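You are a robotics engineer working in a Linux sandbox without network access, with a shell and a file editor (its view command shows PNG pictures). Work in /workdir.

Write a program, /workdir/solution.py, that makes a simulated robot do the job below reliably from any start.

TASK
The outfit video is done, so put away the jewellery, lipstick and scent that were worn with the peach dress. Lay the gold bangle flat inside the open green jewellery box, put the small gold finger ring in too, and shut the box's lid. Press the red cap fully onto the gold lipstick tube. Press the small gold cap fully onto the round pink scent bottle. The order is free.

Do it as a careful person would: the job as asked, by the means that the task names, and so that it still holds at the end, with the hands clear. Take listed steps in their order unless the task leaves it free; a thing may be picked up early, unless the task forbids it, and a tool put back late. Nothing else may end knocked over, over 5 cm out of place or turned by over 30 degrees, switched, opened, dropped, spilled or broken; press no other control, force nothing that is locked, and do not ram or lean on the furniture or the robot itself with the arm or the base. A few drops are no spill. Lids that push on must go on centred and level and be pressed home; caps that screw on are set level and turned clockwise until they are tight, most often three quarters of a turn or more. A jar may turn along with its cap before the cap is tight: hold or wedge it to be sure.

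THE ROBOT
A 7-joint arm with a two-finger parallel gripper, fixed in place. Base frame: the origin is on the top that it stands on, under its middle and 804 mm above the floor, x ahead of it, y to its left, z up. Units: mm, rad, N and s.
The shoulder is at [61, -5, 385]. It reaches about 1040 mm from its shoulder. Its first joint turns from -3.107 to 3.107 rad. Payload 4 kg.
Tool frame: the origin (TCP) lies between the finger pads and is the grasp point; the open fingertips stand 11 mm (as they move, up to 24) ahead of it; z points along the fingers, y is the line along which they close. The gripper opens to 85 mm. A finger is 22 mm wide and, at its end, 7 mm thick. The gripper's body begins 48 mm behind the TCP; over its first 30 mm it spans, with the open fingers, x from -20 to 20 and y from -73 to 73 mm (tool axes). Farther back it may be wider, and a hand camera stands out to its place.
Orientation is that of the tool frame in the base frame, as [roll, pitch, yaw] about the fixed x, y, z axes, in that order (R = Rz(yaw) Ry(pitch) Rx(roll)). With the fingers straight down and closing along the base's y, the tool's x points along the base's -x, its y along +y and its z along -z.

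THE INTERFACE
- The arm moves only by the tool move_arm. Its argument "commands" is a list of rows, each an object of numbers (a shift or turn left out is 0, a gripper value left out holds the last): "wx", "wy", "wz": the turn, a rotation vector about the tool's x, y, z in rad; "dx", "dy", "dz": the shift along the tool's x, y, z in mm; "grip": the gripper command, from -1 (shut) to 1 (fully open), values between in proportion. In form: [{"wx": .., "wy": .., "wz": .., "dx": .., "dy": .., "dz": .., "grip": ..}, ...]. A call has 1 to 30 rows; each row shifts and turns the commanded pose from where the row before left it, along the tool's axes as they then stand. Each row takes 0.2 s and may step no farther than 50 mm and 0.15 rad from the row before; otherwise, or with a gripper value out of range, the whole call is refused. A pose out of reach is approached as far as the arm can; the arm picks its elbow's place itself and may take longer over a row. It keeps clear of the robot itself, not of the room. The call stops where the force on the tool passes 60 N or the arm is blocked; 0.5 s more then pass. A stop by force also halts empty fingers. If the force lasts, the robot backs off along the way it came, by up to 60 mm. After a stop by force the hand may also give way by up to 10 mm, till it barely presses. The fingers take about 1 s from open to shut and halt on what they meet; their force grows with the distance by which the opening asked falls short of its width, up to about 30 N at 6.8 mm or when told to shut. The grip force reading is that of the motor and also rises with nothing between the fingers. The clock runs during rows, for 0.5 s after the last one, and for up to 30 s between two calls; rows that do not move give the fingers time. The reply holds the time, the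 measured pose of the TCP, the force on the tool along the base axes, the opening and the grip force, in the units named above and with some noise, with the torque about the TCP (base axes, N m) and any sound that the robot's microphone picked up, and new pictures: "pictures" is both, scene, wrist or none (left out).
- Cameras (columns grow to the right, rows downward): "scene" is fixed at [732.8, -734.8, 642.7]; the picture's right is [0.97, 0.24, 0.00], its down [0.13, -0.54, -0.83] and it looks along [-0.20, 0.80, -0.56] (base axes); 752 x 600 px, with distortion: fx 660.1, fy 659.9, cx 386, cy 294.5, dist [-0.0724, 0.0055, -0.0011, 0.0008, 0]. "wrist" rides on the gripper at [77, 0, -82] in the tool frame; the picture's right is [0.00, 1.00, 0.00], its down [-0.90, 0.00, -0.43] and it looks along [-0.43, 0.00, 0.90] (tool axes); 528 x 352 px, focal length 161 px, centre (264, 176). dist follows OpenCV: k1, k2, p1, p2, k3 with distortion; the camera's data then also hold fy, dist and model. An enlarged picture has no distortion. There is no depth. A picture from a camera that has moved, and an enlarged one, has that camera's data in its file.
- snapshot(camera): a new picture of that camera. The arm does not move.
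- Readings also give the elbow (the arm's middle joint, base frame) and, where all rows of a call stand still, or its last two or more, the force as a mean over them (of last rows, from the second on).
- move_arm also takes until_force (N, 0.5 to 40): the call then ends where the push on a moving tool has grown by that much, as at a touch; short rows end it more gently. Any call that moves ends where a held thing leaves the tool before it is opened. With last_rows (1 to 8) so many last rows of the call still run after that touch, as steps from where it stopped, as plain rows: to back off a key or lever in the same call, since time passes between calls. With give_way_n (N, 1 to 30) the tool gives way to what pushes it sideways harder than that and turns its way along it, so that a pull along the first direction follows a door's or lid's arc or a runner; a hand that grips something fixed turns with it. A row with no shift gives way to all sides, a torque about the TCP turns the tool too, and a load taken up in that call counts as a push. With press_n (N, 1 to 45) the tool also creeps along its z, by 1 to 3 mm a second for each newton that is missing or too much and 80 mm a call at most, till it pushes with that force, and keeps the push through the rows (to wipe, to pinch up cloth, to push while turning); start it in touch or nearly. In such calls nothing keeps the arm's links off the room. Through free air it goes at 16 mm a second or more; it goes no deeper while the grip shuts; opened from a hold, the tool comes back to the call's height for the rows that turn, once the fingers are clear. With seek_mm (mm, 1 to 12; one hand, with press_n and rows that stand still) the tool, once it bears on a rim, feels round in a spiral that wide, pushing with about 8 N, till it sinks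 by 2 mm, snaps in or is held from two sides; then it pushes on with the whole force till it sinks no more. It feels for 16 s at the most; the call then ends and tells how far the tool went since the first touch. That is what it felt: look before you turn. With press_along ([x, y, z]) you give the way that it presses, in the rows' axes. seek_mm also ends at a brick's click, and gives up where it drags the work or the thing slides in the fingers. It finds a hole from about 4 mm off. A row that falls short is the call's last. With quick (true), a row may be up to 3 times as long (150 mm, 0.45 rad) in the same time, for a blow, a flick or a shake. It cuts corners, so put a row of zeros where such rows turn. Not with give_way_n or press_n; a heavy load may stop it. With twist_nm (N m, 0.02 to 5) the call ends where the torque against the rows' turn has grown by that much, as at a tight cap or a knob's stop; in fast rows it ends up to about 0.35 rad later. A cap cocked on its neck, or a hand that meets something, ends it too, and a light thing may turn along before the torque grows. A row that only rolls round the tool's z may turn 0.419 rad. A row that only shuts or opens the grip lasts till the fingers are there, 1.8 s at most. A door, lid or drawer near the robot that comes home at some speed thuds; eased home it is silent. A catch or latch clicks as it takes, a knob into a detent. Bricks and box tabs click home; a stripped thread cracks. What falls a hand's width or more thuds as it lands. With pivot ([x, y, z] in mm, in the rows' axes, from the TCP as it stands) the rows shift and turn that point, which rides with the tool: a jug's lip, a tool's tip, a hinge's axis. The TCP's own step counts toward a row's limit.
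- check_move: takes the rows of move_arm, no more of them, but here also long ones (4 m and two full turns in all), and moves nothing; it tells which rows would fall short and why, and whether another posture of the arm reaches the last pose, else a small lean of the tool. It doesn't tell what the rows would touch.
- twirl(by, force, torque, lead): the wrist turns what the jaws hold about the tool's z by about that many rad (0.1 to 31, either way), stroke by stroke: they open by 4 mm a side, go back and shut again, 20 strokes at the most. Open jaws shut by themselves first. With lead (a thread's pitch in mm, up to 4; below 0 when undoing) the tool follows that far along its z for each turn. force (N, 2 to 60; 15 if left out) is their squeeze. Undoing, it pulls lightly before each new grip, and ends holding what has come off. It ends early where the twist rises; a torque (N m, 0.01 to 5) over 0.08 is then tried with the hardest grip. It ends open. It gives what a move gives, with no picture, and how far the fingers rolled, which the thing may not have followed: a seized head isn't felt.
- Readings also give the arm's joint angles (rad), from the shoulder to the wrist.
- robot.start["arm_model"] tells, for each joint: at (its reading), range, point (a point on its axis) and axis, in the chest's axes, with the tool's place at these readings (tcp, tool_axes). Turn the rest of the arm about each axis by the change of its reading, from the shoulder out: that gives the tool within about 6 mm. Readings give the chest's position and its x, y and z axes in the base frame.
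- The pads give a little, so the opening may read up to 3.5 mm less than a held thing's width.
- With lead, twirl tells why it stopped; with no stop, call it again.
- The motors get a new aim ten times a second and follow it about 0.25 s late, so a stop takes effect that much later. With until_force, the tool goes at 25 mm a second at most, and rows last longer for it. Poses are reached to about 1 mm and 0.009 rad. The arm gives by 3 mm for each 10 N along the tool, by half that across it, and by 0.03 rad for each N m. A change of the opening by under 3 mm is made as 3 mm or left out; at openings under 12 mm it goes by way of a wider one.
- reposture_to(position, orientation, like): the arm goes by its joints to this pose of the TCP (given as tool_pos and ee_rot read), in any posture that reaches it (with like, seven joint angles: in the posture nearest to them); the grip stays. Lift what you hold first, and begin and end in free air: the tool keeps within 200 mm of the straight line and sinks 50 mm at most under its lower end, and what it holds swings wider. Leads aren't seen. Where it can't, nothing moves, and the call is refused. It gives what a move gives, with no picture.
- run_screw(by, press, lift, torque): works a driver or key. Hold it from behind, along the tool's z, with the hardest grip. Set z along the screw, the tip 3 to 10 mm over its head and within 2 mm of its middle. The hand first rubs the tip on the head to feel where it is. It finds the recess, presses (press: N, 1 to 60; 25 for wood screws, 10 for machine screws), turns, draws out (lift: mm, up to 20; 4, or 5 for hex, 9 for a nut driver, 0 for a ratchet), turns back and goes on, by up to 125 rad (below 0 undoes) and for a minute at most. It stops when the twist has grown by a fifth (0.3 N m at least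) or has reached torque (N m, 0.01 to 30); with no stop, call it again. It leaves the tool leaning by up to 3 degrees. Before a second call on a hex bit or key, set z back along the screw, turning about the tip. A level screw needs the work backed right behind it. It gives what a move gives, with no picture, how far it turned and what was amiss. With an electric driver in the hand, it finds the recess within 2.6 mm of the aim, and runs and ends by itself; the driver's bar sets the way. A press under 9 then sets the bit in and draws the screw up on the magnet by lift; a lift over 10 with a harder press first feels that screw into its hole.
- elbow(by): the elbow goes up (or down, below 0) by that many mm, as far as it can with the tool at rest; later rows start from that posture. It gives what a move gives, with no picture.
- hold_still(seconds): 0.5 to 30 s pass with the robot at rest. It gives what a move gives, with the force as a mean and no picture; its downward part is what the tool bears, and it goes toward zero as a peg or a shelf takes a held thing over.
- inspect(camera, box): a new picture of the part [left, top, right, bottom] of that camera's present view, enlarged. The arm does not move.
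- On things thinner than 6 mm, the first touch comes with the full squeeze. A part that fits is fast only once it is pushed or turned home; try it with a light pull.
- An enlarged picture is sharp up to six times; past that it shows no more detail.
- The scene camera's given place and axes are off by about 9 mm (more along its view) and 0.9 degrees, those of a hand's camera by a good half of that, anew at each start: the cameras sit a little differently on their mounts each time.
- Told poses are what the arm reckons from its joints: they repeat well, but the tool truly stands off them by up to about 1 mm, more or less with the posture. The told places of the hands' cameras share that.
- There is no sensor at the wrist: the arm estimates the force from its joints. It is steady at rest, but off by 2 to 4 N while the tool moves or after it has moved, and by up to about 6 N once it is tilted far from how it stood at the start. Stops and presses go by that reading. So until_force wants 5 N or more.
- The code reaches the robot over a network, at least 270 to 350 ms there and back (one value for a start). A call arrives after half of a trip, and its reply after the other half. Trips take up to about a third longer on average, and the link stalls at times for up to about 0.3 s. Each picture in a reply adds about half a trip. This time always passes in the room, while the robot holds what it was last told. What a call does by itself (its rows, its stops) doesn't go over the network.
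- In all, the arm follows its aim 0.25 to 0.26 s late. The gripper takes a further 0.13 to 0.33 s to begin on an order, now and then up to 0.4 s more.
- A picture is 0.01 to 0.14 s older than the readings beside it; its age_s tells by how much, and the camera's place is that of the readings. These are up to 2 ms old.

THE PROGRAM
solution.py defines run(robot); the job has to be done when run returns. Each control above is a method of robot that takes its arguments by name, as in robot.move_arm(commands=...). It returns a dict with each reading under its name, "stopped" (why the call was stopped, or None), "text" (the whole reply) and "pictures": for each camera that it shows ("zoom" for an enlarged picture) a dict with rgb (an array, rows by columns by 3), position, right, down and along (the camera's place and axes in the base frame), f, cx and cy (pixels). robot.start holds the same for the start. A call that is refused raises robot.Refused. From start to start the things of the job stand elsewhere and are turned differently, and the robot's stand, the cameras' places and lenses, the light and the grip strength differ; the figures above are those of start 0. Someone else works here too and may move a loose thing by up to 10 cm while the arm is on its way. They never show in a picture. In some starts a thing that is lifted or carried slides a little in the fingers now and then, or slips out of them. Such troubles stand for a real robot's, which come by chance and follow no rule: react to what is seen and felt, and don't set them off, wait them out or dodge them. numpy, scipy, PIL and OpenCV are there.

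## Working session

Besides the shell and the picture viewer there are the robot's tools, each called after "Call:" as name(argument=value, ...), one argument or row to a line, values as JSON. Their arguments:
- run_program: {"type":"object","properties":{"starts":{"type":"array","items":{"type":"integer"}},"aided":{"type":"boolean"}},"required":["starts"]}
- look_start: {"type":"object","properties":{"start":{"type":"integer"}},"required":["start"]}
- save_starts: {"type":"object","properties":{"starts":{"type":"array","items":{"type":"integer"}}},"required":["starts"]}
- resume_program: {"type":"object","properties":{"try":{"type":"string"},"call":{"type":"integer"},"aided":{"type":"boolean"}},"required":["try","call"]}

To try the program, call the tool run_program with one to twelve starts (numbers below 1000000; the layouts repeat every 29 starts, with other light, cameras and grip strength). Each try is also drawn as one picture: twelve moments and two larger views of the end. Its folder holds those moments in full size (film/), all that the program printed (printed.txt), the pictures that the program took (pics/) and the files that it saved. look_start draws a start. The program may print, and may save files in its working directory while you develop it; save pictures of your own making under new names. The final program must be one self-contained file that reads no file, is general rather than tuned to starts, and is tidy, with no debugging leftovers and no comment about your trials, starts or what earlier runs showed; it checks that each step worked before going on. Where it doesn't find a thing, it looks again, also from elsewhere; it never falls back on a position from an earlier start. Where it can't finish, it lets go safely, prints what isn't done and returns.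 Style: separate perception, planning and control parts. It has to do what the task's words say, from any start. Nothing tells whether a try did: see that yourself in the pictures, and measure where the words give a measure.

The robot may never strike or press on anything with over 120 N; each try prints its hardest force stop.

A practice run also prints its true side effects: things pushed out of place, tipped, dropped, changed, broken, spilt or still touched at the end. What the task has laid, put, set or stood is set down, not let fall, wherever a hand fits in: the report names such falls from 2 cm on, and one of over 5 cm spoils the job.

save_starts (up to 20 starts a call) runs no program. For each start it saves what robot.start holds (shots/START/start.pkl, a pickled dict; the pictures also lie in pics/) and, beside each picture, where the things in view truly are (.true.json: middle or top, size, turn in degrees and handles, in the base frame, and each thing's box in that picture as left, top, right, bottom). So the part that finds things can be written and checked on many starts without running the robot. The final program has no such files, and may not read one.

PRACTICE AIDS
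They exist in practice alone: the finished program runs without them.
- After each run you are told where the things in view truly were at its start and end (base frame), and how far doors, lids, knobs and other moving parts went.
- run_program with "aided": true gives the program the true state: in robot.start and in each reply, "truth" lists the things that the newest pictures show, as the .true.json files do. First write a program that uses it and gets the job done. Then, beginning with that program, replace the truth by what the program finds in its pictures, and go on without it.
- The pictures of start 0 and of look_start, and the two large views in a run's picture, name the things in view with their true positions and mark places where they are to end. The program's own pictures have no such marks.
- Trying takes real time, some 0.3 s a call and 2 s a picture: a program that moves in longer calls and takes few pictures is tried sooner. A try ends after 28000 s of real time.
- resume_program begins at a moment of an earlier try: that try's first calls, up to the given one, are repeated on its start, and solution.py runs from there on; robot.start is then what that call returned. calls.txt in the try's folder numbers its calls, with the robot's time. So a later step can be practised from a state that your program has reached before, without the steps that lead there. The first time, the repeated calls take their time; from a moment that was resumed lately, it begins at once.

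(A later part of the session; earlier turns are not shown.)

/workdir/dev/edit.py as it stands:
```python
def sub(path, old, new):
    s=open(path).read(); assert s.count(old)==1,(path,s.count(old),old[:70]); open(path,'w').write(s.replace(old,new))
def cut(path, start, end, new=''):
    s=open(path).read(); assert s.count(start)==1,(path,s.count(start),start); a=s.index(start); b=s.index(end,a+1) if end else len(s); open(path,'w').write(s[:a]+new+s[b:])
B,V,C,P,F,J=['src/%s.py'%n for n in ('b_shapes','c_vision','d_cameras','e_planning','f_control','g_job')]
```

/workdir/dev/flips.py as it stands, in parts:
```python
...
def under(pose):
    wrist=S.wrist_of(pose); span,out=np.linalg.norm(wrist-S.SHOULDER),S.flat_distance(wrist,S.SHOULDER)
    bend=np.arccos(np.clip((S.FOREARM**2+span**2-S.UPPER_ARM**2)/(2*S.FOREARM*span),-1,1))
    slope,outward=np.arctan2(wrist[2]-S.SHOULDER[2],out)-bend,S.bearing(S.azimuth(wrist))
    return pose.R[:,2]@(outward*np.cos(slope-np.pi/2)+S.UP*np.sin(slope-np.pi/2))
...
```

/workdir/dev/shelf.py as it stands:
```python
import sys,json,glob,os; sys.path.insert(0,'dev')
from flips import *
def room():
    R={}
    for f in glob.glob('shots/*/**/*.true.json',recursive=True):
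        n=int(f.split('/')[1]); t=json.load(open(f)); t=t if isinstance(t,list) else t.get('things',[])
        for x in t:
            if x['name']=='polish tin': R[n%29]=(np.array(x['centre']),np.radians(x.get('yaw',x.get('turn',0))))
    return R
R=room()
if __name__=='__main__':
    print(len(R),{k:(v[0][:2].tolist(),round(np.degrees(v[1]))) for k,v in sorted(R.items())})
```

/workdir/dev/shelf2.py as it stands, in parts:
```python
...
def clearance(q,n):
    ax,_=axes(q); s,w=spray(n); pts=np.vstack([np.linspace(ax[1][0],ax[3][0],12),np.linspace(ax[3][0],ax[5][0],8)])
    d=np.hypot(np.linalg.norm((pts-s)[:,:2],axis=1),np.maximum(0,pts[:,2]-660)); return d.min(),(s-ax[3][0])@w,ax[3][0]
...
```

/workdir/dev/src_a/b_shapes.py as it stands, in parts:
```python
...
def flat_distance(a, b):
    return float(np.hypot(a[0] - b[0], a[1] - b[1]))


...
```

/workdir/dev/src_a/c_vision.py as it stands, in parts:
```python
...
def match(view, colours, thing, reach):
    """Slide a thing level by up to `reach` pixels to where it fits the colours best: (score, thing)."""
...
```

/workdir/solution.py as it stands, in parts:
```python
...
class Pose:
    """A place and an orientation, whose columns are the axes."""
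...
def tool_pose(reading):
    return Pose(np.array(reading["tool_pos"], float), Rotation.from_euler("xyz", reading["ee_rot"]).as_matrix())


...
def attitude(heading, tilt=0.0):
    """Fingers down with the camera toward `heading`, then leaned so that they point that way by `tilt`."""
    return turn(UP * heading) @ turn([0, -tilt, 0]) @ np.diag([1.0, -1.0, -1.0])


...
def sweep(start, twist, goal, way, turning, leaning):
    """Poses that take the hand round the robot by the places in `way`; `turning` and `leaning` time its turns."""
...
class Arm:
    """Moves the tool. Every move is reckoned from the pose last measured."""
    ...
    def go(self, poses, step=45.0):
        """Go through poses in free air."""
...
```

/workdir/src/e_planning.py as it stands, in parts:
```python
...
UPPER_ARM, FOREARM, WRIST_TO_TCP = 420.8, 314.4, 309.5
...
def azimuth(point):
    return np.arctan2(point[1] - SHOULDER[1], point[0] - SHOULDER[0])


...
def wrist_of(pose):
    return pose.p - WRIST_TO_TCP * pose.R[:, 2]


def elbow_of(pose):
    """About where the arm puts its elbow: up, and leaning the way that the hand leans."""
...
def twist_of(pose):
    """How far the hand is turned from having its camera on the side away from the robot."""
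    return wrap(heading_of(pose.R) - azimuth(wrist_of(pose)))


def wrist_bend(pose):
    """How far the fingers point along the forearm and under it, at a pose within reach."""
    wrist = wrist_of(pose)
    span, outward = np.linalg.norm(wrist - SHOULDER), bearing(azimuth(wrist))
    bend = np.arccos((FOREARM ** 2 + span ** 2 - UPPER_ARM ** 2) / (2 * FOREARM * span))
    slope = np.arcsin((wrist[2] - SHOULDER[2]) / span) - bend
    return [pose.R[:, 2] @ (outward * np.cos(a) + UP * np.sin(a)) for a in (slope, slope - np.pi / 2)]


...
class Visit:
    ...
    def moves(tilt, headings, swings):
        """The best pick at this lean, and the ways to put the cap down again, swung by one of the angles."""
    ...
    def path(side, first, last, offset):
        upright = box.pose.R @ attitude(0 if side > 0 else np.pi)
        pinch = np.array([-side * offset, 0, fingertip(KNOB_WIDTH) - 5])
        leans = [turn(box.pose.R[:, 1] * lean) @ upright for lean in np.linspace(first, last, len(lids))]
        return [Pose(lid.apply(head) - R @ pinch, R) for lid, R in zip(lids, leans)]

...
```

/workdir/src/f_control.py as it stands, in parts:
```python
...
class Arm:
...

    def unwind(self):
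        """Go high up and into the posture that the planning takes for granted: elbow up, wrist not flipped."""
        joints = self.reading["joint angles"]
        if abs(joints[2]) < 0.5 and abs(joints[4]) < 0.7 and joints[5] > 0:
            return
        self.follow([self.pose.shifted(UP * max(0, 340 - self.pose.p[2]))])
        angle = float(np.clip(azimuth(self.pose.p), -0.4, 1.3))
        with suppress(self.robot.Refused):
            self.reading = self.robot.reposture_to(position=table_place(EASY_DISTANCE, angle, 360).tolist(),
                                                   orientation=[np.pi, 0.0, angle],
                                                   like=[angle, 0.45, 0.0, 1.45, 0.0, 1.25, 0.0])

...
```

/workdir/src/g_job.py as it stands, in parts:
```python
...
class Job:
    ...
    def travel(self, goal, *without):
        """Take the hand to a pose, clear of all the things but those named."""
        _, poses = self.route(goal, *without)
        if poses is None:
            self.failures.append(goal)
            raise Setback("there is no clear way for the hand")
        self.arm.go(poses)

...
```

```bash
cd /workdir; for d in runs/046_*; do echo "== $d"; grep "^mount" $d/log.txt | cut -c1-230; grep -A8 "> measure" $d/log.txt | grep " fit .* 2 sup" | sed 's/.* fit \(.*\) 2 sup \([0-9.]*\).*ERR \(.*\) tilt.*/\1 \3/' | tr -s ' ' | tr '\n' ';' | cut -c1-420; echo; grep -c "< press rim" $d/log.txt; done; python dev/shelf2.py 046 400 | cut -c1-220; python dev/flips.py 046 | head -8 | cut -c1-200
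```

```text
== runs/046_start302
mount [ 0.04  3.35 -5.34] [0.36 0.25 0.3 ] [647.69 214.54   1.3 ] dq [ 0.01 -0.09 -0.09  0.76  0.03 -0.68 -0.09] [0.12 0.07 0.42 0.22 0.03 0.15 0.06 0.35 0.11 0.08 0.14 0.14]
jewellery box [-0.75 -0.87 -1.28];bangle [ 0.08 -1.3 -0.55];jewellery box [-0.92 -0.96 -1.39];ring [-0.12 -1.21 -0.92];jewellery box [ 0.47 -1.54 0.2 ];jewellery box [ 0.52 -2.31 1.04];lipstick [-0.47 -1.28 -1.74];red cap [-0.41 -0.52 0.39];scent bottle [ 0.1 -1.15 -0.13];gold cap [ 0.03 -1.17 -0.29];

3
== runs/046_start304
mount [-3.2  -4.48 -5.45] [-0.23 -0.08  0.04] [ 618.62 -319.09   -1.58] dq [-0.01 -1.02 -2.44 -1.22  6.75  3.31 -0.04] [0.05 0.59 0.07 0.07 0.05 0.19 0.27 0.21 0.1  0.03 0.19 0.13]
jewellery box [-0.66 -2.57 -0.11];bangle [ 0.9 -2.03 0.63];jewellery box [ 0.1 -1.86 0.39];ring [-0.33 -1.83 1.03];jewellery box [ 0.02 -1.38 -0.14];jewellery box [-0.24 -2.29 0.58];lipstick [ 1.54 -1.18 -0.36];red cap [ 1.11 -1.53 0.74];scent bottle [-0.38 -1.79 0.43];gold cap [-0.5 -2. 1.28];

2
== runs/046_start305
mount [ 1.77 -3.64 -6.01] [ 0.02 -0.29  0.1 ] [480.22 -88.98   3.59] dq [ 0.   -0.21  0.03 -0.64 -0.23  1.11 -0.15] [0.12 0.08 0.03 0.21 0.23 0.1  0.08 0.21 0.1  0.13 0.04 0.22]
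jewellery box [1.31 0.55 0.7 ];bangle [1.17 0.28 0.56];jewellery box [1.34 0.75 0.99];ring [0.87 0.63 0.45];jewellery box [0.91 0.11 0.5 ];jewellery box [ 1.08 -0.81 1.69];lipstick [ 0.99 -0.03 -0.78];red cap [0.86 0.08 0.6 ];red cap [0.7 0.01 0.4 ];lipstick [ 1.1 0.12 -0.01];red cap [ 0.69 -0.11 0.78];scent bottle [0.79 0.09 0.02];gold cap [ 1.34 -0.17 0.26];scent bottle [1.02 0.05 0.24];gold cap [1.6 0.56 1.27];

0
== runs/046_start307
mount [4.09 1.62 8.13] [-0.01  0.22  0.3 ] [ 573.21 -255.12   -2.37] dq [ 0.01  0.01 -0.14  0.35  0.5   0.32 -0.13] [0.07 0.02 0.14 0.17 0.07 0.08 0.19 0.07 0.06 0.06 0.01 0.06]
jewellery box [ 0.48 0.42 -0.51];bangle [-0.01 -0.64 -0.56];jewellery box [ 0.37 0.68 -0.66];ring [ 0.2 -0.37 -1.69];jewellery box [ 0.38 0.29 -0.08];jewellery box [ 0.98 -0.6 1.96];lipstick [-0.29 -0.27 -1.45];red cap [ 0.07 0.1 -0.21];scent bottle [-0.58 -0.16 -0.18];gold cap [ 0.45 -0.6 -1.02];

0
== runs/046_start309
mount [4.32 2.9  3.88] [-0.33 -0.47 -0.06] [ 508.36 -178.05   -2.21] dq [ 0.01  0.3  -0.14  0.76 -0.19 -1.12 -0.08] [0.15 0.12 0.03 0.09 0.1  0.03 0.07 0.16 0.15 0.15 0.2  0.07]
jewellery box [ 0.87 -0.75 -0.75];bangle [ 1.17 -1.07 0.29];jewellery box [ 0.74 -0.62 -0.53];ring [ 0.58 -0.99 -0.01];jewellery box [ 1.24 -1.64 0.93];jewellery box [ 1.03 -1.41 3.41];lipstick [ 0.49 -0.25 -1.78];red cap [ 0.99 -0.46 -0.01];scent bottle [ 0.92 -0.91 0.15];gold cap [ 1.24 -1.29 0.55];

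0
== runs/046_start8
mount [ 0.05  0.09 -1.09] [0.1  0.03 0.25] [391.97  76.69   1.85] dq [ 0.01  1.61 -0.07 -0.38  0.11 -3.4  -0.13] [0.05 0.07 0.11 0.14 0.12 0.03 0.11 0.15 0.22 0.07 0.04 0.12]
jewellery box [ 0.4 0.62 -0.57];bangle [ 0.24 0.81 -0.35];jewellery box [ 0.76 0.67 -0.53];ring [-0.28 0.84 -1.23];jewellery box [ 0.66 0.62 -0.7 ];ring [-0.16 0.56 -0.53];jewellery box [0.26 0.86 0.13];jewellery box [-1.18 0.75 -0.75];lipstick [ 0.17 0.65 -1.36];red cap [ 0.19 0.74 -0.72];scent bottle [0.13 0.75 0.34];gold cap [ 0.16 0.84 -0.28];

0
046_start302 12 (305, 344) ([351.0, 84.0, 677.0], [346.0, 37.0, 691.0]) (305, 374, 327, 'seated gold cap', [449.0, 114.0, 499.0], [430.0, 152.0, 516.0])
046_start304 14 (335, 383) ([324.0, -151.0, 676.0], [279.0, -200.0, 684.0]) (311, 320, 165, 'measure jewellery box', [262.0, -178.0, 708.0], [298.0, -136.0, 705.0])
046_start307 17 (135, 132) ([216.0, -255.0, 680.0], [255.0, -169.0, 717.0]) (161, 183, 5, 'get_bearings', [133.0, -101.0, 786.0], [139.0, -103.0, 785.0])
046_start309 19 (324, 343) ([253.0, -66.0, 752.0], [216.0, -132.0, 753.0]) (265, 280, 263, 'measure gold cap', [355.0, -257.0, 540.0], [376.0, -190.0, 588.0])
046_start8 8 (583, 517) ([134.0, 43.0, 797.0], [131.0, 25.0, 799.0]) (382, 449, 131, 'search ring', [436.0, 111.0, 537.0], [420.0, 135.0, 556.0])
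046_start305 ['#230 measure red cap u-0.23'] 1 | elbow 
046_start307 [] 0 | elbow (40, 'calibrate', array([ 216., -255.,  680.]), np.False_)
046_start309 ['#124 sees_in_place u-0.04'] 1 | elbow 
6
-1 -0.2 1 1
-0.2 0 1 1
0 0.1 7 0
0.1 0.2 24 0
```

```bash
cd /workdir && sed -n 345,625p src/e_planning.py; cat dev/drops.py | head -40
```

```text
    hold, grips = HOLDS[name], []
    for tilt, side in itertools.product(np.radians(hold.tilts), hold.sides):
        R, corner = attitude(0, tilt), low_corner(tilt, hold.width)
        # A leaning pad reaches low only near its corner, so the thing is taken nearer to that.
        if name in SOCKETS:
            ahead = PAD_HALF * np.cos(2 * tilt)
        else:
            ahead = min(PAD_HALF, 0.19 * Thing(name, ORIGIN).height / max(abs(np.tan(tilt)), 1e-3))
        grip = Pose(np.array([np.sign(corner[0]) * ahead, side, hold.height]) - R @ corner, R)
        grips.append((hold.tilt_cost * abs(tilt), grip))
        grips += [(abs(slide) / 4, grip.shifted([slide, 0, 0])) for slide in hold.slides if tilt == 0]
    return grips


@dataclass(frozen=True)
class Visit:
    """A pose at which the hand works, and the one above it from which it comes and to which it returns."""
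    pose: Pose
    hover: Pose

    def shifted(self, by):
        return Visit(self.pose.shifted(by), self.hover.shifted(by))

    def shaft(self):
        """Poses on the way out, and on past the hover."""
        way = self.hover.p - self.pose.p
        return [self.pose.shifted(share * way) for share in (0, 0.2, 0.4, 0.6, 0.8, 1, 1.4, 1.8)]


def plan_visit(spots, grip, body, room, rise, slanted=False, wish=lambda hover: 0):
    """The best Visit that has the tool at `grip` on a round thing at one of the (cost, pose) spots: (cost, visit).

    The hand leaves straight up or, if `slanted`, also along its fingers. `wish` adds to the cost of a hover.
    """
    options = []
    for (cost, spot), spun in itertools.product(spots, [level(np.zeros(3), spin) @ grip for spin in SPINS]):
        pose = spot @ spun
        if pose.R[2, 2] < -0.25:
            for extra, way in [(0, UP), (0.1, -pose.R[:, 2])][:1 + slanted]:
                visit = Visit(pose, pose.shifted(way * rise))
                effort = max(strain(pose), strain(visit.hover)) + 5 * abs(pose.R[2, 1])
                options.append((cost + extra + effort + wish(visit.hover), visit))
    return cheapest(options, lambda visit: room.risk(visit.shaft(), body))


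def gripping_body(name):
    """Points of the hand that goes round a thing and closes on it."""
    shut = hand_points(round(HOLDS[name].width))
    return np.vstack([hand_points(HOLDS[name].opening), shut[shut[:, 2] > 0]])


def carried_body(name, grip, sag=0.0):
    """Points of the hand, opened enough to let go, and of the thing that it holds at `grip`."""
    points = Thing(name, ORIGIN).points()[::3]
    levers = np.abs(grip.local(points)[:, 1:2])
    return np.vstack([hand_points(release_opening(name)), grip.local(points - UP * sag * levers / levers.max())])


def release_opening(name):
    return max(15, round(HOLDS[name].width + 8))


def plan_placing(name, grip, origin, spots, room):
    """The best (cost, Visit) that puts a thing, held at `grip` and brought from `origin`, at one of the spots."""
    body, spot = carried_body(name, grip), spots[0][1]
    if name in SOCKETS:
        return plan_visit(spots, grip, body, room, 22 + SOCKETS[name].rim - SOCKETS[name].home)
    entry = 140 * np.sign(spot.local(origin)[1]) * spot.R[:, 1]
    return plan_visit(spots, grip, body, room, BOX_HEIGHT - BOX_FLOOR + HOLDS[name].sag + 4,
                      wish=lambda hover: 0.5 * min(strain(hover.shifted(entry)), 4))


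def plan_transfer(thing, room, spots, room_at_spots):
    """The Visits that pick a thing up and, in the same grip, put it at one of the spots; None if there are none."""
    visits, body = {}, gripping_body(thing.name)

    def picking(grip, wish):
        return plan_visit([(0, thing.pose)], grip, body, room, thing.height + 15, True, wish)

    def surcharge(grip):
        cost, pick = picking(grip, lambda hover: 0)
        more, put = plan_placing(thing.name, grip, thing.middle, spots, room_at_spots) if pick else (0, None)
        if put:
            cost, pick = picking(grip, lambda hover: 0.6 * abs(twist_of(hover) - twist_of(put.hover)))
        visits[id(grip)] = pick, put
        return cost + more

    _, grip = cheapest(grips_for(thing.name), surcharge)
    return grip and visits[id(grip)]


def plan_drawing(ring, room):
    """How a leaning fingertip, hooked into the ring, draws it to where upright fingers can grip it: (Visit, way).

    None if that is not needed, or not possible.
    """
    upright = [(cost, grip) for cost, grip in grips_for(RING) if grip.R[2, 2] < -np.cos(0.1)]
    body, core = hand_points(DRAWING_OPENING), ring.middle + lathe((ring.radius - 4, 0))

    @lru_cache(maxsize=None)
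    def unease(*way):
        spot = ring.pose.shifted(way)
        return min(plan_visit([(cost, spot)], grip, gripping_body(RING), room, 19)[0] for cost, grip in upright)

    def surcharge(drawing):
        visit, way = drawing
        if room.gaps(np.linspace(core, core + way, 20)).min() < 0.5:
            return np.inf
        cost = room.risk([*visit.shaft(), visit.pose.shifted(way / 2), visit.pose.shifted(way)], body)
        if cost == np.inf:
            return cost
        track = np.linspace(ring.middle, ring.middle + way, 7)[2:, :2]
        margin = room.clutter.query(track)[0].min() if room.clutter else np.inf    # the table's edge counts as clutter
        return cost + max(0, 35 - margin) / 3 + unease(*way)

    as_it_lies = unease(0, 0, 0)
    if as_it_lies <= 6:
        return None
    options = []
    for tilt, side, spin in itertools.product(np.radians((30, -30, 42, -42, 52, 60)), (-1, 1), SPINS):
        R = attitude(spin + np.pi * (tilt > 0), tilt)
        hook = low_corner(tilt, DRAWING_OPENING) + [0, side * (DRAWING_OPENING / 2 + 3.5), 0]
        pose = Pose(ring.pose.p + 2 * bearing(spin) - R @ hook, R)
        visit = Visit(pose, pose.shifted(15 * (UP - R[:, 2])))
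        for way in np.outer((20, 30, 45, 65, 90, 130), bearing(spin)):
            effort = np.linalg.norm(way) / 20 + abs(tilt) + strain(pose) + strain(pose.shifted(way))
            options.append((effort, (visit, way)))
    cost, drawing = cheapest(options, surcharge)
    return drawing if cost < as_it_lies else None


def plan_pushing(cap, room):
    """The Visit at which the shut fingertips bear on the top of a cap."""
    visits = []
    for tilt in np.radians(np.arange(0, 61, 10)):
        R = attitude(0, tilt)
        grip = Pose(UP * cap.height - R @ [-PAD_HALF * (tilt > 0), 0, fingertip(0)], R)
        cost, visit = plan_visit([(0, cap.pose)], grip, hand_points(0), room, 20)
        visits.append((cost + 3 * tilt, visit))
    _, visit = min(visits, key=lambda pair: pair[0])
    if visit is None:
        raise Setback(f"the hand cannot get onto the {cap.name}")
    return visit


def gate_offsets(hover, body, box):
    """Level shifts that take the fingertips and what they hold from over the box to beside it, away from the lid."""
    tips = hover.apply(body[body[:, 2] > 15])
    ways = [box.pose.R @ bearing(angle) for angle in np.radians(np.arange(80, 281, 20))]
    return [way * next(d for d in range(0, 400, 5) if outside(box, tips + d * way).min() > 12) for way in ways]


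def plan_lookout(hover, offsets, start, wish, body, room):
    """A pose at one of the offsets from a hover, from which the hand can come in; `wish` adds to a pose's cost."""
    def surcharge(pose):
        cost = room.risk([pose, pose.shifted(UP * 30)], body) + room.risk(between(pose, hover, 10), body, 4)
        return cost + wish(pose) if cost < np.inf else cost

    poses = [hover.shifted(offset) for offset in offsets]
    options = [(strain(pose) + (flat_distance(start.p, pose.p) + flat_distance(pose.p, hover.p)) / 200, pose)
               for pose in poses]
    return cheapest(options, surcharge)[1] or hover


def excess_width(thing, R):
    """By how much a cap that lies askew between the fingers of a tool is wider than its girth."""
    return max(0, round(np.ptp(thing.points() @ R[:, 1]) - HOLDS[thing.name].width)) if thing.name in SOCKETS else 0


def plan_righting(cap, room, spots, steps=3):
    """The next move that brings a fallen cap toward standing on its mouth: (cost, (pick, put)).

    One grip turns it by a quarter at the most, or only takes it to where the arm has the room for that.
    """
    hold, outlooks = HOLDS[cap.name], {}
    fingers = hand_points(round(hold.width))

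    def visit(pose):
        return Visit(pose, pose.shifted(UP * 35))

    def effort(pose):
        return max(strain(pose), strain(pose.shifted(UP * (CLUTTER_HEIGHT + 10))))

    def risk(pose, pick):
        return room.risk(visit(pose).shaft(), hand_points(hold.opening + excess_width(cap, pick.R)))

    def moves(tilt, headings, swings):
        """The best pick at this lean, and the ways to put the cap down again, swung by one of the angles."""
        picks = []
        for heading in headings:
            R = attitude(heading, tilt)
            pose = Pose(cap.middle - R[:, 2] * (fingertip(hold.width) - 5), R)
            pose = pose.shifted(UP * max(0, room.table + 1.5 - pose.apply(fingers)[:, 2].min()))
            picks.append((effort(pose) + 0.5 * abs(tilt) + excess_width(cap, R) / 10, pose))
        cost, pick = cheapest(picks, lambda pose: risk(pose, pose))
        if pick is None:
            return
        held = replace(cap, pose=pick.inverse() @ cap.pose)
        for swing, spot, heading in itertools.product(swings, spots, SPINS[::2]):
            R = attitude(heading, tilt + swing)
            upward = round((R @ held.axis)[2])
            if -0.6 < tilt + swing < 1.1 and upward >= max(cap.axis[2] - 0.1, 2 - steps):
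                pose = Pose(spot - R @ held.middle, R)
                lowest = pose.apply(np.vstack([fingers, held.points()]))[:, 2].min()
                pose = pose.shifted(UP * (room.table - lowest))
                way = flat_distance(spot, cap.middle) / 200
                yield cost + effort(pose) + way + 4 * (1 - upward), (pick, pose, replace(cap, pose=pose @ held.pose))

    def surcharge(move):
        pick, put, laid = move
        cost, lie = risk(put, pick), (*np.round(laid.middle[:2]), *np.round(laid.axis * 3))
        if laid.axis[2] < 0.7 and cost < np.inf:
            if lie not in outlooks:
                outlooks[lie] = plan_righting(laid, room, [laid.middle], 1 - round(laid.axis[2]))[0]
            cost += min(outlooks[lie], 40 if laid.axis[2] > cap.axis[2] + 0.5 else np.inf)    # any gain is worth having
        return cost

    def best(headings, swings):
        tilts = np.radians((-33, 0, 20, 40, 57))
        return cheapest([move for tilt in tilts for move in moves(tilt, headings, swings)], surcharge)

    # A cap that is as long as it is wide can also be taken by its ends; any cap can be carried askew.
    quarters = np.array((0, 1, 2, 3) if abs(cap.height - hold.width) < 2 else (0, 2))
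    square = SPINS if abs(cap.axis[2]) > 0.7 else np.arctan2(cap.axis[1], cap.axis[0]) + np.pi / 2 * quarters
    cost, move = best(square, (-np.pi / 2, 0, np.pi / 2))
    if move is None and steps > 2:
        cost, move = best(SPINS, (0,))
    return cost, move and (visit(move[0]), visit(move[1]))


def floor_spots(box, other=None):
    """(cost, pose) of places on the box's floor; best in the middle, or round or within the `other` hoop."""
    if other is None:
        options = [(abs(x) / 40 + abs(y) / 25, x, y) for x in (-4, 0) for y in range(-21, 22, 7)]
    else:
        centre = np.clip(box.pose.local(other.middle)[:2], (-8, -20), (4, 20))
        options = [(np.hypot(x, y) / 4, *(centre + (x, y))) for x in (-8, -4, 0) for y in (-8, -4, 0, 4, 8)]
    return [(cost, box.pose @ level((x, y, BOX_FLOOR))) for cost, x, y in options]


def lies_in(thing, box):
    """Whether a hoop lies on the box's floor, and flat if it is the bangle."""
    is_between_walls = np.all(np.abs(box.pose.local(thing.middle)[:2]) < (BOX_INNER_HALF + BOX_HALF) / 2)
    top = box.pose.local(thing.points())[:, 2].max() - BOX_FLOOR
    return bool(is_between_walls and top < (13 if thing.name == BANGLE else 30))


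def plan_closing(box, room):
    """Poses that take the lid from open to shut by its knob; the first is the one above the knob."""
    head = KNOB + UP * 10.5
    lids = [replace(box, lid=angle).lid_pose for angle in np.linspace(box.lid, 0, 21)]
    slab = Room(0, [(ORIGIN, *box.blocks()[-2][1:])])

    def path(side, first, last, offset):
        upright = box.pose.R @ attitude(0 if side > 0 else np.pi)
        pinch = np.array([-side * offset, 0, fingertip(KNOB_WIDTH) - 5])
        leans = [turn(box.pose.R[:, 1] * lean) @ upright for lean in np.linspace(first, last, len(lids))]
        return [Pose(lid.apply(head) - R @ pinch, R) for lid, R in zip(lids, leans)]

    def surcharge(poses):
        fingers = np.array([lid.local(pose.apply(hand_points(KNOB_WIDTH))) for lid, pose in zip(lids, poses)])
        gap = slab.gaps(fingers).min()
        return np.inf if gap < 0.5 else max(0, 2.5 - gap) + room.risk(poses[::2], hand_points(KNOB_WIDTH + 16))

    options, first_leans, last_leans = [], (0.45, 0.3, 0.15, 0.07, 0), (0, -0.15, -0.3, 0.15)
    for side, first, last, offset in itertools.product((1, -1), first_leans, last_leans, (5, 7)):
        poses = path(side, min(first, box.lid), last, offset)
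        options.append((max(map(strain, poses[::4])) + 2 * abs(last) - first + 0.3 * (side < 0) + offset / 5, poses))
    _, poses = cheapest(options, surcharge)
    if poses is None:
        raise Setback("the hand cannot follow the lid")
    return [poses[0].shifted(-45 * poses[0].R[:, 2]), *poses]


import re,sys,glob
import numpy as np
for d in sorted(sum([glob.glob(p) for p in sys.argv[1:]],[])):
    try: L=open(d+'/log.txt').read().split('\n')
    except: continue
    name=None; prev=None
    for i,l in enumerate(L):
        m=re.search(r'REL (.*?) \[',l)
        if m: name=m.group(1)
        m=re.search(r'#(\d+) t (\S+) rows (\d+) \S* +F? ?\[([^\]]*)\]',l)
        if m:
            p=np.array(eval('['+m.group(4)+']'))
            if 'left the tool' in l:
                rest=None
                for k in L[i:]:
                    r=re.search(r'interpret \(array\(\[([^\]]*)\]',k)
                    if r: rest=np.array(eval('['+r.group(1)+']')); break
                    if k.startswith('> take'): break
                row=re.search(r'in row (\d+)',l).group(1)
                print(d[5:],name,'row %s/%s'%(row,m.group(3)),'at',p,'moving',(p-prev).round(),'rest',None if rest is None else (rest.round(),'scatter %.0f'%np.hypot(*(rest-p)[:2])))
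            prev=p
```

```bash
cd /workdir && cat > dev/cal4.py <<'EOF'
import sys; sys.path.insert(0,'dev')
from shelf2 import *
for d in sys.argv[1:]:
    n=int(d.split('start')[1]); print(d)
    for k,step,pose,q,_ in moves(d):
        if step=='calibrate' or k<12:
            c,w,e=clearance(q,n); m=S.elbow_of(pose)
            print(k,step[:8],pose.p.round(),'tw %.1f tilt %.2f under %.2f'%(S.twist_of(pose),np.arccos(min(1,-pose.R[2,2])),under(pose)),q,'clear %d'%c,'lean real %.2f model %.2f'%(S.azimuth(e)-S.azimuth(S.wrist_of(pose)),S.azimuth(m)-S.azimuth(S.wrist_of(pose))))
EOF
python dev/cal4.py runs/046_start307 runs/046_start309
```

```text
runs/046_start307
5 get_bear [ 316. -334.  355.] tw -2.2 tilt 0.00 under 0.92 [-0.9  0.3  0.1  1.6 -0.   1.2 -2.2] clear 160 lean real -0.03 model 0.00
6 search j [567.  26. 385.] tw -0.4 tilt 0.01 under 0.98 [-0.3  0.6 -0.6  1.3  0.3  1.4 -0.6] clear 302 lean real -0.38 model 0.00
7 search j [570. 130. 390.] tw -0.0 tilt 0.00 under 0.99 [-0.1  0.6 -0.8  1.2  0.4  1.5 -0.3] clear 325 lean real -0.38 model 0.00
10 search s [ 688. -266.  250.] tw 0.0 tilt 0.52 under 0.40 [-0.7  0.8 -0.4  1.5  0.6  0.5 -0.5] clear 219 lean real -0.32 model -0.00
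28 calibrat [ 554. -129.  204.] tw -1.3 tilt 0.30 under 0.62 [-0.1  0.6 -0.   1.7  0.4  0.7 -1.6] clear 326 lean real -0.04 model 0.18
30 calibrat [ 587. -245.  201.] tw -1.7 tilt 0.00 under 0.87 [-0.4  0.8 -0.   1.3  0.   1.  -1.7] clear 286 lean real 0.02 model -0.00
32 calibrat [ 602. -218.  332.] tw -1.8 tilt 0.01 under 0.98 [-0.4  0.7 -0.   1.1  0.   1.4 -1.8] clear 286 lean real -0.04 model 0.00
34 calibrat [ 544. -235.  332.] tw -0.0 tilt 0.01 under 0.95 [-0.7  0.6 -0.4  1.3  0.3  1.3 -0.2] clear 227 lean real -0.27 model -0.00
36 calibrat [ 569. -290.  331.] tw 1.8 tilt 0.01 under 0.98 [-0.8  0.8 -0.8  1.   0.6  1.5  1.4] clear 191 lean real -0.30 model -0.00
38 calibrat [ 577. -262.  202.] tw 1.7 tilt 0.01 under 0.87 [-0.8  1.  -0.7  1.3  0.6  1.2  1.3] clear 191 lean real -0.35 model 0.00
40 calibrat [ 502. -290.  223.] tw 1.1 tilt 0.13 under 0.76 [-1.   0.8 -0.6  1.5  0.4  0.9  0.8] clear 134 lean real -0.37 model -0.07
42 calibrat [ 572. -249.  192.] tw -0.0 tilt 0.00 under 0.84 [-0.6  0.8 -0.3  1.3  0.3  1.  -0.2] clear 244 lean real -0.17 model 0.00
44 calibrat [ 443. -285.  203.] tw 0.2 tilt 0.00 under 0.73 [-0.9  0.7 -0.3  1.7  0.3  0.8 -0.1] clear 172 lean real -0.28 model 0.00
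46 calibrat [ 521. -123.  201.] tw -0.2 tilt 0.00 under 0.73 [-0.5  0.7 -0.3  1.7  0.3  0.8 -0.4] clear 266 lean real -0.26 model 0.00
48 calibrat [ 495. -211.  250.] tw 0.0 tilt 0.45 under 0.22 [-0.6  0.4 -0.2  2.1  0.4  0.2 -0.4] clear 265 lean real -0.18 model -0.01
50 calibrat [ 527. -226.  212.] tw -0.0 tilt 0.24 under 0.97 [-0.6  0.9 -0.3  1.2  0.3  1.3 -0.2] clear 244 lean real -0.17 model 0.00
runs/046_start309
5 get_bear [462. 287. 358.] tw 2.5 tilt 0.00 under 0.96 [ 0.5  0.5 -0.3  1.4  0.1  1.3  2.4] clear 334 lean real -0.15 model 0.00
6 search j [481. 208. 384.] tw 0.0 tilt 0.18 under 1.00 [ 0.6  0.5  0.3  1.2 -0.2  1.6  0.1] clear 335 lean real 0.11 model 0.00
9 search s [641. -78. 289.] tw 0.0 tilt 0.00 under 0.95 [ 0.1  0.8  0.5  1.1 -0.4  1.3  0.2] clear 334 lean real 0.21 model -0.00
27 calibrat [479. -59. 203.] tw -1.3 tilt 0.30 under 0.51 [ 0.8  0.7  1.1  2.  -0.6  0.7 -0.6] clear 335 lean real 0.70 model 0.24
29 calibrat [ 520. -171.  202.] tw -1.7 tilt 0.00 under 0.75 [ 0.3  0.9  1.1  1.7 -0.9  1.1 -1. ] clear 334 lean real 0.63 model 0.00
31 calibrat [ 535. -144.  332.] tw -1.8 tilt 0.00 under 0.93 [ 0.4  0.7  1.2  1.5 -0.7  1.4 -1.2] clear 334 lean real 0.66 model 0.00
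33 calibrat [ 478. -164.  332.] tw -0.0 tilt 0.01 under 0.91 [ 0.2  0.5  0.8  1.6 -0.4  1.2  0.4] clear 334 lean real 0.54 model -0.01
35 calibrat [ 507. -217.  332.] tw 1.8 tilt 0.00 under 0.93 [-0.2  0.5  0.4  1.4 -0.2  1.2  2. ] clear 330 lean real 0.22 model 0.00
37 calibrat [ 514. -189.  202.] tw 1.7 tilt 0.00 under 0.75 [-0.2  0.7  0.3  1.6 -0.3  0.9  2. ] clear 330 lean real 0.17 model 0.00
39 calibrat [ 440. -222.  224.] tw 1.1 tilt 0.12 under 0.67 [-0.3  0.5  0.5  1.9 -0.5  0.8  1.6] clear 323 lean real 0.28 model -0.09
41 calibrat [ 508. -176.  192.] tw -0.0 tilt 0.00 under 0.72 [ 0.1  0.8  0.8  1.7 -0.6  0.9  0.5] clear 334 lean real 0.45 model -0.00
43 calibrat [ 380. -222.  202.] tw 0.2 tilt 0.00 under 0.62 [-0.   0.6  0.8  2.  -0.6  0.8  0.8] clear 334 lean real 0.58 model -0.00
45 calibrat [447. -55. 202.] tw -0.2 tilt 0.00 under 0.62 [ 0.4  0.6  0.8  2.  -0.6  0.8  0.4] clear 334 lean real 0.51 model 0.00
47 calibrat [ 453. -154.  211.] tw -0.0 tilt 0.31 under 0.24 [ 0.1  0.4  0.6  2.2 -0.8  0.4  0.8] clear 334 lean real 0.43 model 0.01
49 calibrat [ 460. -156.  213.] tw 0.0 tilt 0.25 under 0.90 [ 0.1  0.8  0.8  1.6 -0.5  1.2  0.5] clear 334 lean real 0.45 model 0.00
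```

```bash
cd /workdir && cat src/[a-z]_*.py > solution.py && cat >> solution.py <<'EOF'

def run(robot):
    np.set_printoptions(precision=2, suppress=True, linewidth=200)
    def show(tag, r):
        p = tool_pose(r); print(tag, r["time"], r["tool_pos"], r["ee_rot"], np.array(r["joint angles"]), r["elbow"], "lean %.2f" % (azimuth(r["elbow"]) - azimuth(wrist_of(p))), r["stopped"])
    show("start", robot.start)
    r = robot.elbow(by=200); show("up", r); print(r["text"][:300])
    r = robot.elbow(by=200); show("up", r); print(r["text"][:200])
    class R:
        start = r; move_arm = robot.move_arm
    R.start = {**robot.start, **r}
    arm = Arm(R)
    for tw, tilt in ((-1.7, 0), (0.9, 0.4), (0, 0.4)):
        goal = Pose(np.array([560., -100, 260]), attitude(-0.2 + tw, tilt))
        arm.go(sweep(arm.pose, arm.twist, goal, [], (0, 1), (0, 1))); show("moved", arm.reading); print("model", elbow_of(arm.pose))
        arm.reading = robot.elbow(by=200); show("up", arm.reading)
EOF
```

```text
(no output)
```

Call:
resume_program(
  try="046_start307",
  call=40,
)

```text
start 307: the program ran to its end; ended at 109 s after 8 calls; force stops 0; side effects: none; picture: runs/047_start307/film.png
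truly, at the start (base frame, mm): bangle middle [744.0, -25.0, -1.0], turned 62.0 degrees; jewellery box top [563.0, 120.0, 2.0], turned -60.0 degrees; ring middle [573.0, -255.0, -2.0], turned -23.0 degrees; jewellery box middle [563.0, 120.0, 21.0], turned -60.0 degrees; jewellery box lid middle [598.0, 60.0, 105.0], turned to 100.0 degrees (shut 0.0, open 100.0); red lipstick middle [322.0, 192.0, 28.0], turned 2.0 degrees; rose scent bottle middle [808.0, -331.0, 31.0], turned -119.0 degrees; boot lace end middle [280.0, -412.0, 177.0]; boot lace end middle [224.0, -357.0, 177.0]; boot lace end middle [205.0, -331.0, 177.0]; boot lace end middle [150.0, -275.0, 177.0]; glass spray middle [113.0, -339.0, 553.0], turned 135.0 degrees; laced boot middle [263.0, -377.0, 114.0], turned -135.0 degrees; laced boot middle [185.0, -292.0, 114.0], turned -135.0 degrees; body butter jar middle [7.0, -233.0, 443.0], turned 135.0 degrees; glass spray trigger middle [139.0, -365.0, 643.0], turned to -0.0 degrees (shut 0.0, open 20.0)
truly, at the end (base frame, mm): bangle middle [744.0, -25.0, -1.0], turned 62.0 degrees; jewellery box top [563.0, 120.0, 2.0], turned -60.0 degrees; ring middle [573.0, -255.0, -2.0], turned -23.0 degrees; jewellery box middle [563.0, 120.0, 21.0], turned -60.0 degrees; jewellery box lid middle [598.0, 60.0, 105.0], turned to 100.0 degrees (shut 0.0, open 100.0); red lipstick middle [322.0, 192.0, 28.0], turned 2.0 degrees; rose scent bottle middle [808.0, -331.0, 31.0], turned -119.0 degrees; polish lid middle [481.0, -170.0, 11.0], turned 135.0 degrees; polish dauber middle [424.0, -99.0, 33.0], turned 135.0 degrees; shoe brush middle [371.0, -194.0, 16.0], turned 140.0 degrees; third bench drawer middle [551.0, -67.0, -131.0], slid to -0.0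 (shut 0.0, open 340.0); boot lace end middle [280.0, -412.0, 177.0]; boot lace end middle [224.0, -357.0, 177.0]; boot lace end middle [205.0, -331.0, 177.0]; red lipstick cap middle [382.0, 212.0, 16.0], turned 135.0 degrees
truly, parts that move: jewellery box lid turns from 0 (shut) to 100 (open) degrees: 100 at the start, 100 to 100 on the way, 100 at the end; glass spray trigger turns from 0 (shut) to 20 (open) degrees: -0 at the start, -0 to -0 on the way, -0 at the end; fourth bench drawer slides from 0 (shut) to 340 (open) mm: 0 at the start, 0 to 0 on the way, 0 at the end; third bench drawer slides from 0 (shut) to 340 (open) mm: -0 at the start, -0 to -0 on the way, -0 at the end; second bench drawer slides from 0 (shut) to 340 (open) mm: 0 at the start, 0 to 0 on the way, 0 at the end
start 85.2 [502.1, -290.4, 222.9] [-3.14, -0.128, 0.448] [-1.02  0.76 -0.64  1.53  0.4   0.92  0.75] [204.0, -248.1, 693.1] lean -0.40 None
up 87.3 [502.3, -290.3, 222.8] [-3.14, -0.128, 0.448] [-0.71  0.66 -0.09  1.55 -0.07  0.87  1.13] [253.2, -172.0, 717.0] lean -0.08 None
time: 87.3
tool_pos: [502.3, -290.3, 222.8]
ee_rot: [-3.14, -0.128, 0.448]
ft_force: [-0.2, 0.2, -0.8]
wrist_torque: [-0.09, -0.08, -0.07]
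grip_width: 30.0
grasp_force: 0.1
joint angles: [-0.707, 0.663, -0.091, 1.548, -0.075, 0.874, 1.131]
elbow: [253.2, -172.0, 717.0]
out of reach, approached as fa
up 88.5 [502.4, -290.3, 222.8] [-3.14, -0.128, 0.448] [-0.71  0.66 -0.09  1.55 -0.07  0.87  1.13] [253.2, -172.0, 717.0] lean -0.08 None
time: 88.5
tool_pos: [502.4, -290.3, 222.8]
ee_rot: [-3.14, -0.128, 0.448]
ft_force: [-0.1, 0.4, -0.9]
wrist_torque: [-0.11, -0.06, -0.07]
grip_width: 30.0
grasp_force: 0.0
joint angles: [-0.707, 0.66
moved 95.1 [560.6, -100.6, 259.4] [3.14, -0.009, -1.901] [ 0.17  0.66  0.61  1.51 -0.4   1.1  -1.37] [317.9, 38.0, 715.2] lean 0.34 None
model [297.1  -45.   729.72]
up 97.3 [561.0, -99.6, 259.4] [-3.142, -0.007, -1.899] [-0.15  0.61  0.06  1.5  -0.03  1.04 -1.68] [297.0, -43.0, 730.1] lean 0.01 None
moved 103.0 [560.9, -99.6, 259.8] [-3.14, -0.401, 0.695] [-0.98  0.71 -0.9   1.75  0.33  0.69  0.74] [204.1, -228.1, 708.2] lean -0.60 None
model [ 229.14 -137.82  744.82]
up 105.2 [560.8, -99.8, 259.5] [-3.141, -0.401, 0.695] [-0.72  0.57 -0.46  1.76 -0.17  0.67  1.17] [224.1, -153.0, 741.0] lean -0.34 None
moved 107.5 [559.2, -100.6, 260.6] [-3.136, -0.396, -0.199] [-0.12  0.41  0.12  1.95 -0.15  0.39  0.15] [226.9, -26.2, 770.3] lean 0.05 None
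model [225.58 -35.43 770.23]
up 108.7 [559.1, -100.1, 259.6] [-3.136, -0.394, -0.197] [-0.12  0.41  0.11  1.95 -0.15  0.38  0.15] [228.1, -26.0, 770.0] lean 0.05 None
```

```bash
cd /workdir && python - <<'EOF'
import sys; sys.path.insert(0,'dev')
from edit import *
sub(F,'''    def unwind(self):''','''    def raise_elbow(self):
        """Bring the elbow back up if the hand's turns have swung it aside, unless that might flip the wrist."""
        pose = self.pose
        if flat_distance(self.reading["elbow"], elbow_of(pose)) > 50 and wrist_bend(pose)[1] > 0.3:
            with suppress(self.robot.Refused):
                self.reading = self.robot.elbow(by=200)

    def unwind(self):''')
sub(J,'''        """Take the hand to a pose, clear of all the things but those named."""
''','''        """Take the hand to a pose, clear of all the things but those named."""
        if not self.held:
            self.arm.raise_elbow()
''')
sub(P,'''    """How far the fingers point along the forearm and under it, at a pose within reach."""''','''    """How far the fingers point along the forearm, and how far under it."""''')
sub(P,'bend = np.arccos((FOREARM ** 2 + span ** 2 - UPPER_ARM ** 2) / (2 * FOREARM * span))','bend = np.arccos(min(1, (FOREARM ** 2 + span ** 2 - UPPER_ARM ** 2) / (2 * FOREARM * span)))')
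EOF
cat runs/043_start305/printed.txt; awk '$4!="inspect"{printf "%s:%s:%s ", $1,$2,substr($4,1,4)}' runs/043_start305/calls.txt | cut -c1-2600; ls runs/043_start305/pics | grep png | wc -l
```

```text
Setback: the arm stopped in row 9: the held thing left the tool; the commanded pose is now the measured one.
Setback: the arm stopped in row 9: the held thing left the tool; the commanded pose is now the measured one.
Setback: the arm stopped in row 2: the held thing left the tool; the commanded pose is now the measured one.
Setback: the arm stopped in row 7: the held thing left the tool; the commanded pose is now the measured one.
All done.
1:0.9:move 2:9.1:repo 7:26.7:move 8:30.4:move 11:35.5:move 14:40.6:move 17:44.4:move 20:50.4:move 23:54.5:move 26:59.9:move 29:66.4:move 31:69.3:move 33:74.5:move 35:79.5:move 37:82.6:move 39:87.2:move 41:90.5:move 43:94.6:move 45:98.0:move 47:103.2:move 49:110.1:move 51:112.3:move 52:116.9:repo 53:117.2:snap 54:120.1:move 57:121.6:snap 58:125.3:move 61:131.3:snap 62:136.2:move 64:138.6:move 66:144.2:move 67:144.5:snap 68:148.1:move 70:150.5:move 72:153.5:move 73:154.6:move 74:154.9:snap 76:158.0:move 77:159.4:move 80:161.8:move 81:162.2:snap 82:165.5:move 85:169.6:move 86:170.6:move 87:174.5:move 88:175.5:move 89:177.0:move 90:178.7:move 91:179.0:snap 92:181.4:move 94:183.9:move 96:185.0:snap 97:189.3:move 100:202.1:move 101:206.8:move 102:207.1:snap 104:210.4:move 105:213.3:move 106:214.8:move 107:215.2:snap 108:220.1:move 111:221.5:snap 112:225.8:move 115:229.9:snap 116:235.3:move 118:237.6:move 120:240.9:move 121:241.3:snap 122:248.3:move 124:250.7:move 126:254.2:move 127:255.3:move 128:255.6:snap 130:258.8:move 131:260.5:move 134:262.7:move 135:263.1:snap 136:295.4:move 137:296.6:move 140:300.6:move 141:301.8:move 142:302.2:snap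 143:306.5:move 146:308.7:snap 147:312.4:move 149:313.4:snap 150:319.3:move 152:322.0:snap 153:324.4:move 155:326.7:move 157:327.8:snap 158:333.4:move 161:336.0:snap 162:340.7:move 164:343.3:move 166:344.4:snap 167:346.5:move 169:349.1:move 171:351.4:move 172:351.8:snap 173:357.1:move 175:359.5:move 177:362.3:move 178:362.7:snap 180:366.1:move 181:367.7:move 182:374.6:move 183:377.0:move 184:380.6:move 185:382.0:move 186:383.4:move 187:383.8:snap 188:386.1:move 190:388.4:move 192:389.3:snap 193:396.4:move 194:399.5:move 197:400.9:snap 198:403.6:move 201:405.4:snap 202:408.9:move 204:411.4:move 206:413.7:move 207:414.1:snap 208:417.8:move 210:420.4:move 212:423.5:move 213:424.5:move 214:424.9:snap 216:428.7:move 217:430.3:move 220:433.5:move 221:433.9:snap 222:439.4:move 225:442.1:move 227:443.7:move 228:444.8:move 229:445.8:move 230:446.8:move 231:447.9:move 232:448.9:move 233:449.9:move 234:451.0:move 235:452.1:move 236:453.2:move 237:454.4:move 238:455.5:move 239:456.6:move 240:457.7:move 241:458.8:move 242:459.9:move 243:460.9:move 244:461.9:move 245:463.0:move 246:464.1:move 247:465.1:move 248:466.2:move 249:467.2:move 250:468.3:move 251:469.5:move 252:470.5:move 253:471.5:move 254:472.6:move 255:473.6:move 256:474.7:move 257:475.9:move 258:476.9:move 259:477.9:move 260:479.0:move 261:480.0:move 262:481.2:move 263:482.2:move 264:483.3:move 265:484.4:move 266:485.4:move 267:486.4:move 268:487.7:move 269:488.8:move 270:489.
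262
```

View /workdir/runs/043_start305/film.png

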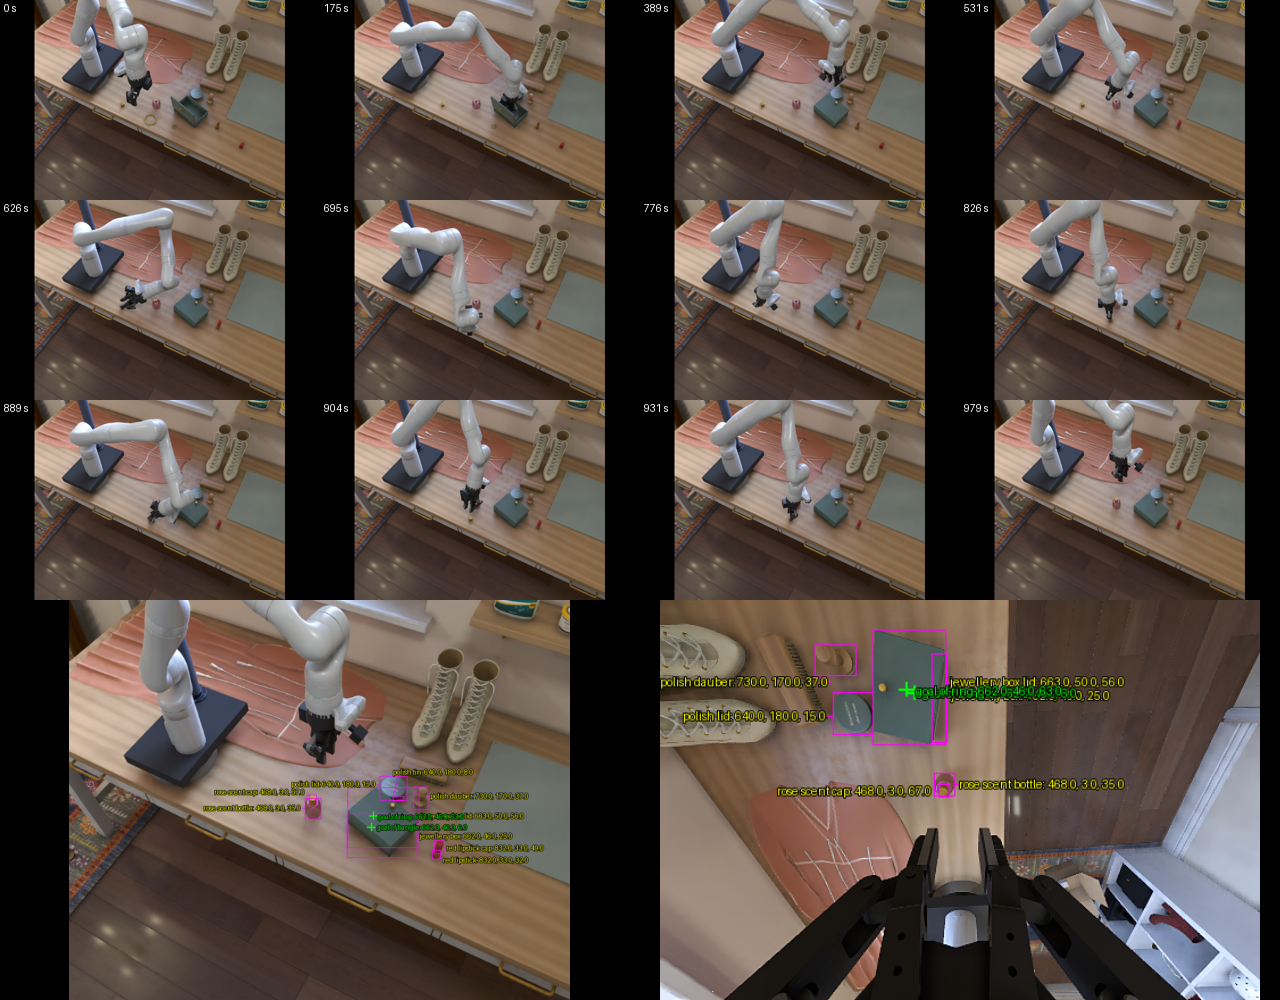

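```bash
cd /workdir && cat > dev/gate.py <<'EOF'
"""True height of the carried ring's foot above the box floor, on the pass over the wall."""
import re,glob,os,sys,numpy as np
def vec(s): return np.array([float(x) for x in s.replace(',',' ').split()])
out=[]
for d in sorted(glob.glob('runs/0[0-9][0-9]_start*')):
    if os.path.basename(d)<sys.argv[1] or not os.path.exists(d+'/log.txt'): continue
    L=open(d+'/log.txt').read().split('\n'); mode=None; seq=[]
    for l in L:
        if l.startswith('> bring'): mode='ring' if 'ring' in l[7:] else None; seq=[]
        if l.startswith('> withdraw'): mode=None
        if mode and l.startswith('> set_down'): seq.append('S')
        m=re.match(r'\s+#(\d+) t \S+ rows (\d+) (g=\S+)? ?(F)? ?\[(.*?)\] \[(.*?)\] f \[(.*?)\]',l)
        if m and mode:
            seq.append((m[3],m[4],vec(m[5]),vec(m[7])))
            if 'S' in seq and m[4]:
                i=seq.index('S'); pick=[s for s in seq[:i] if s[0]=='g=-1.00']
                if pick:
                    zs=[s[2][2] for s in seq[i-2:-1] if s!='S']
                    out.append((os.path.basename(d),round(max(zs)-pick[-1][2][2]-6,1),round(min(zs)-pick[-1][2][2]-6,1),round(max(zs)-seq[-1][2][2],1),pick[-1][3][2],seq[-1][3][2]))
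                mode=None
a=np.array([o[1:] for o in out]); print(len(a)); print(np.percentile(a,[0,10,50,90,100],axis=0).round(1)); print(sorted(out,key=lambda o:-o[3])[:6])
EOF
python dev/gate.py 030; grep -n "BOX_HEIGHT\|BOX_FLOOR" src/b_shapes.py | head -5
```

```text
27
[[47.  44.9 15.3  1.  -1.8]
 [47.8 46.6 47.4  1.7  0. ]
 [48.4 47.4 48.4  3.   0.8]
 [48.8 47.9 48.8  5.1  2.7]
 [50.3 48.4 50.5  7.2  3.3]]
[('046_start307', np.float64(50.3), np.float64(46.8), np.float64(50.5), np.float64(1.8), np.float64(-0.3)), ('042_start189', np.float64(49.4), np.float64(47.2), np.float64(49.4), np.float64(1.9), np.float64(0.8)), ('030_start139', np.float64(48.8), np.float64(46.8), np.float64(48.8), np.float64(6.9), np.float64(0.4)), ('030_start162', np.float64(48.7), np.float64(46.6), np.float64(48.8), np.float64(6.4), np.float64(2.8)), ('046_start304', np.float64(48.8), np.float64(47.9), np.float64(48.8), np.float64(7.2), np.float64(-1.8)), ('030_start156', np.float64(48.6), np.float64(48.0), np.float64(48.7), np.float64(2.5), np.float64(0.5))]
82:BOX_HEIGHT = 50.0
83:BOX_FLOOR = 6.0
111:    BOX: [("green", block([*-BOX_HALF, 0], [*BOX_HALF, BOX_HEIGHT], 1.5)),
169:        (x, y), (inner_x, inner_y), z = BOX_HALF + 1, BOX_INNER_HALF, BOX_HEIGHT
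```

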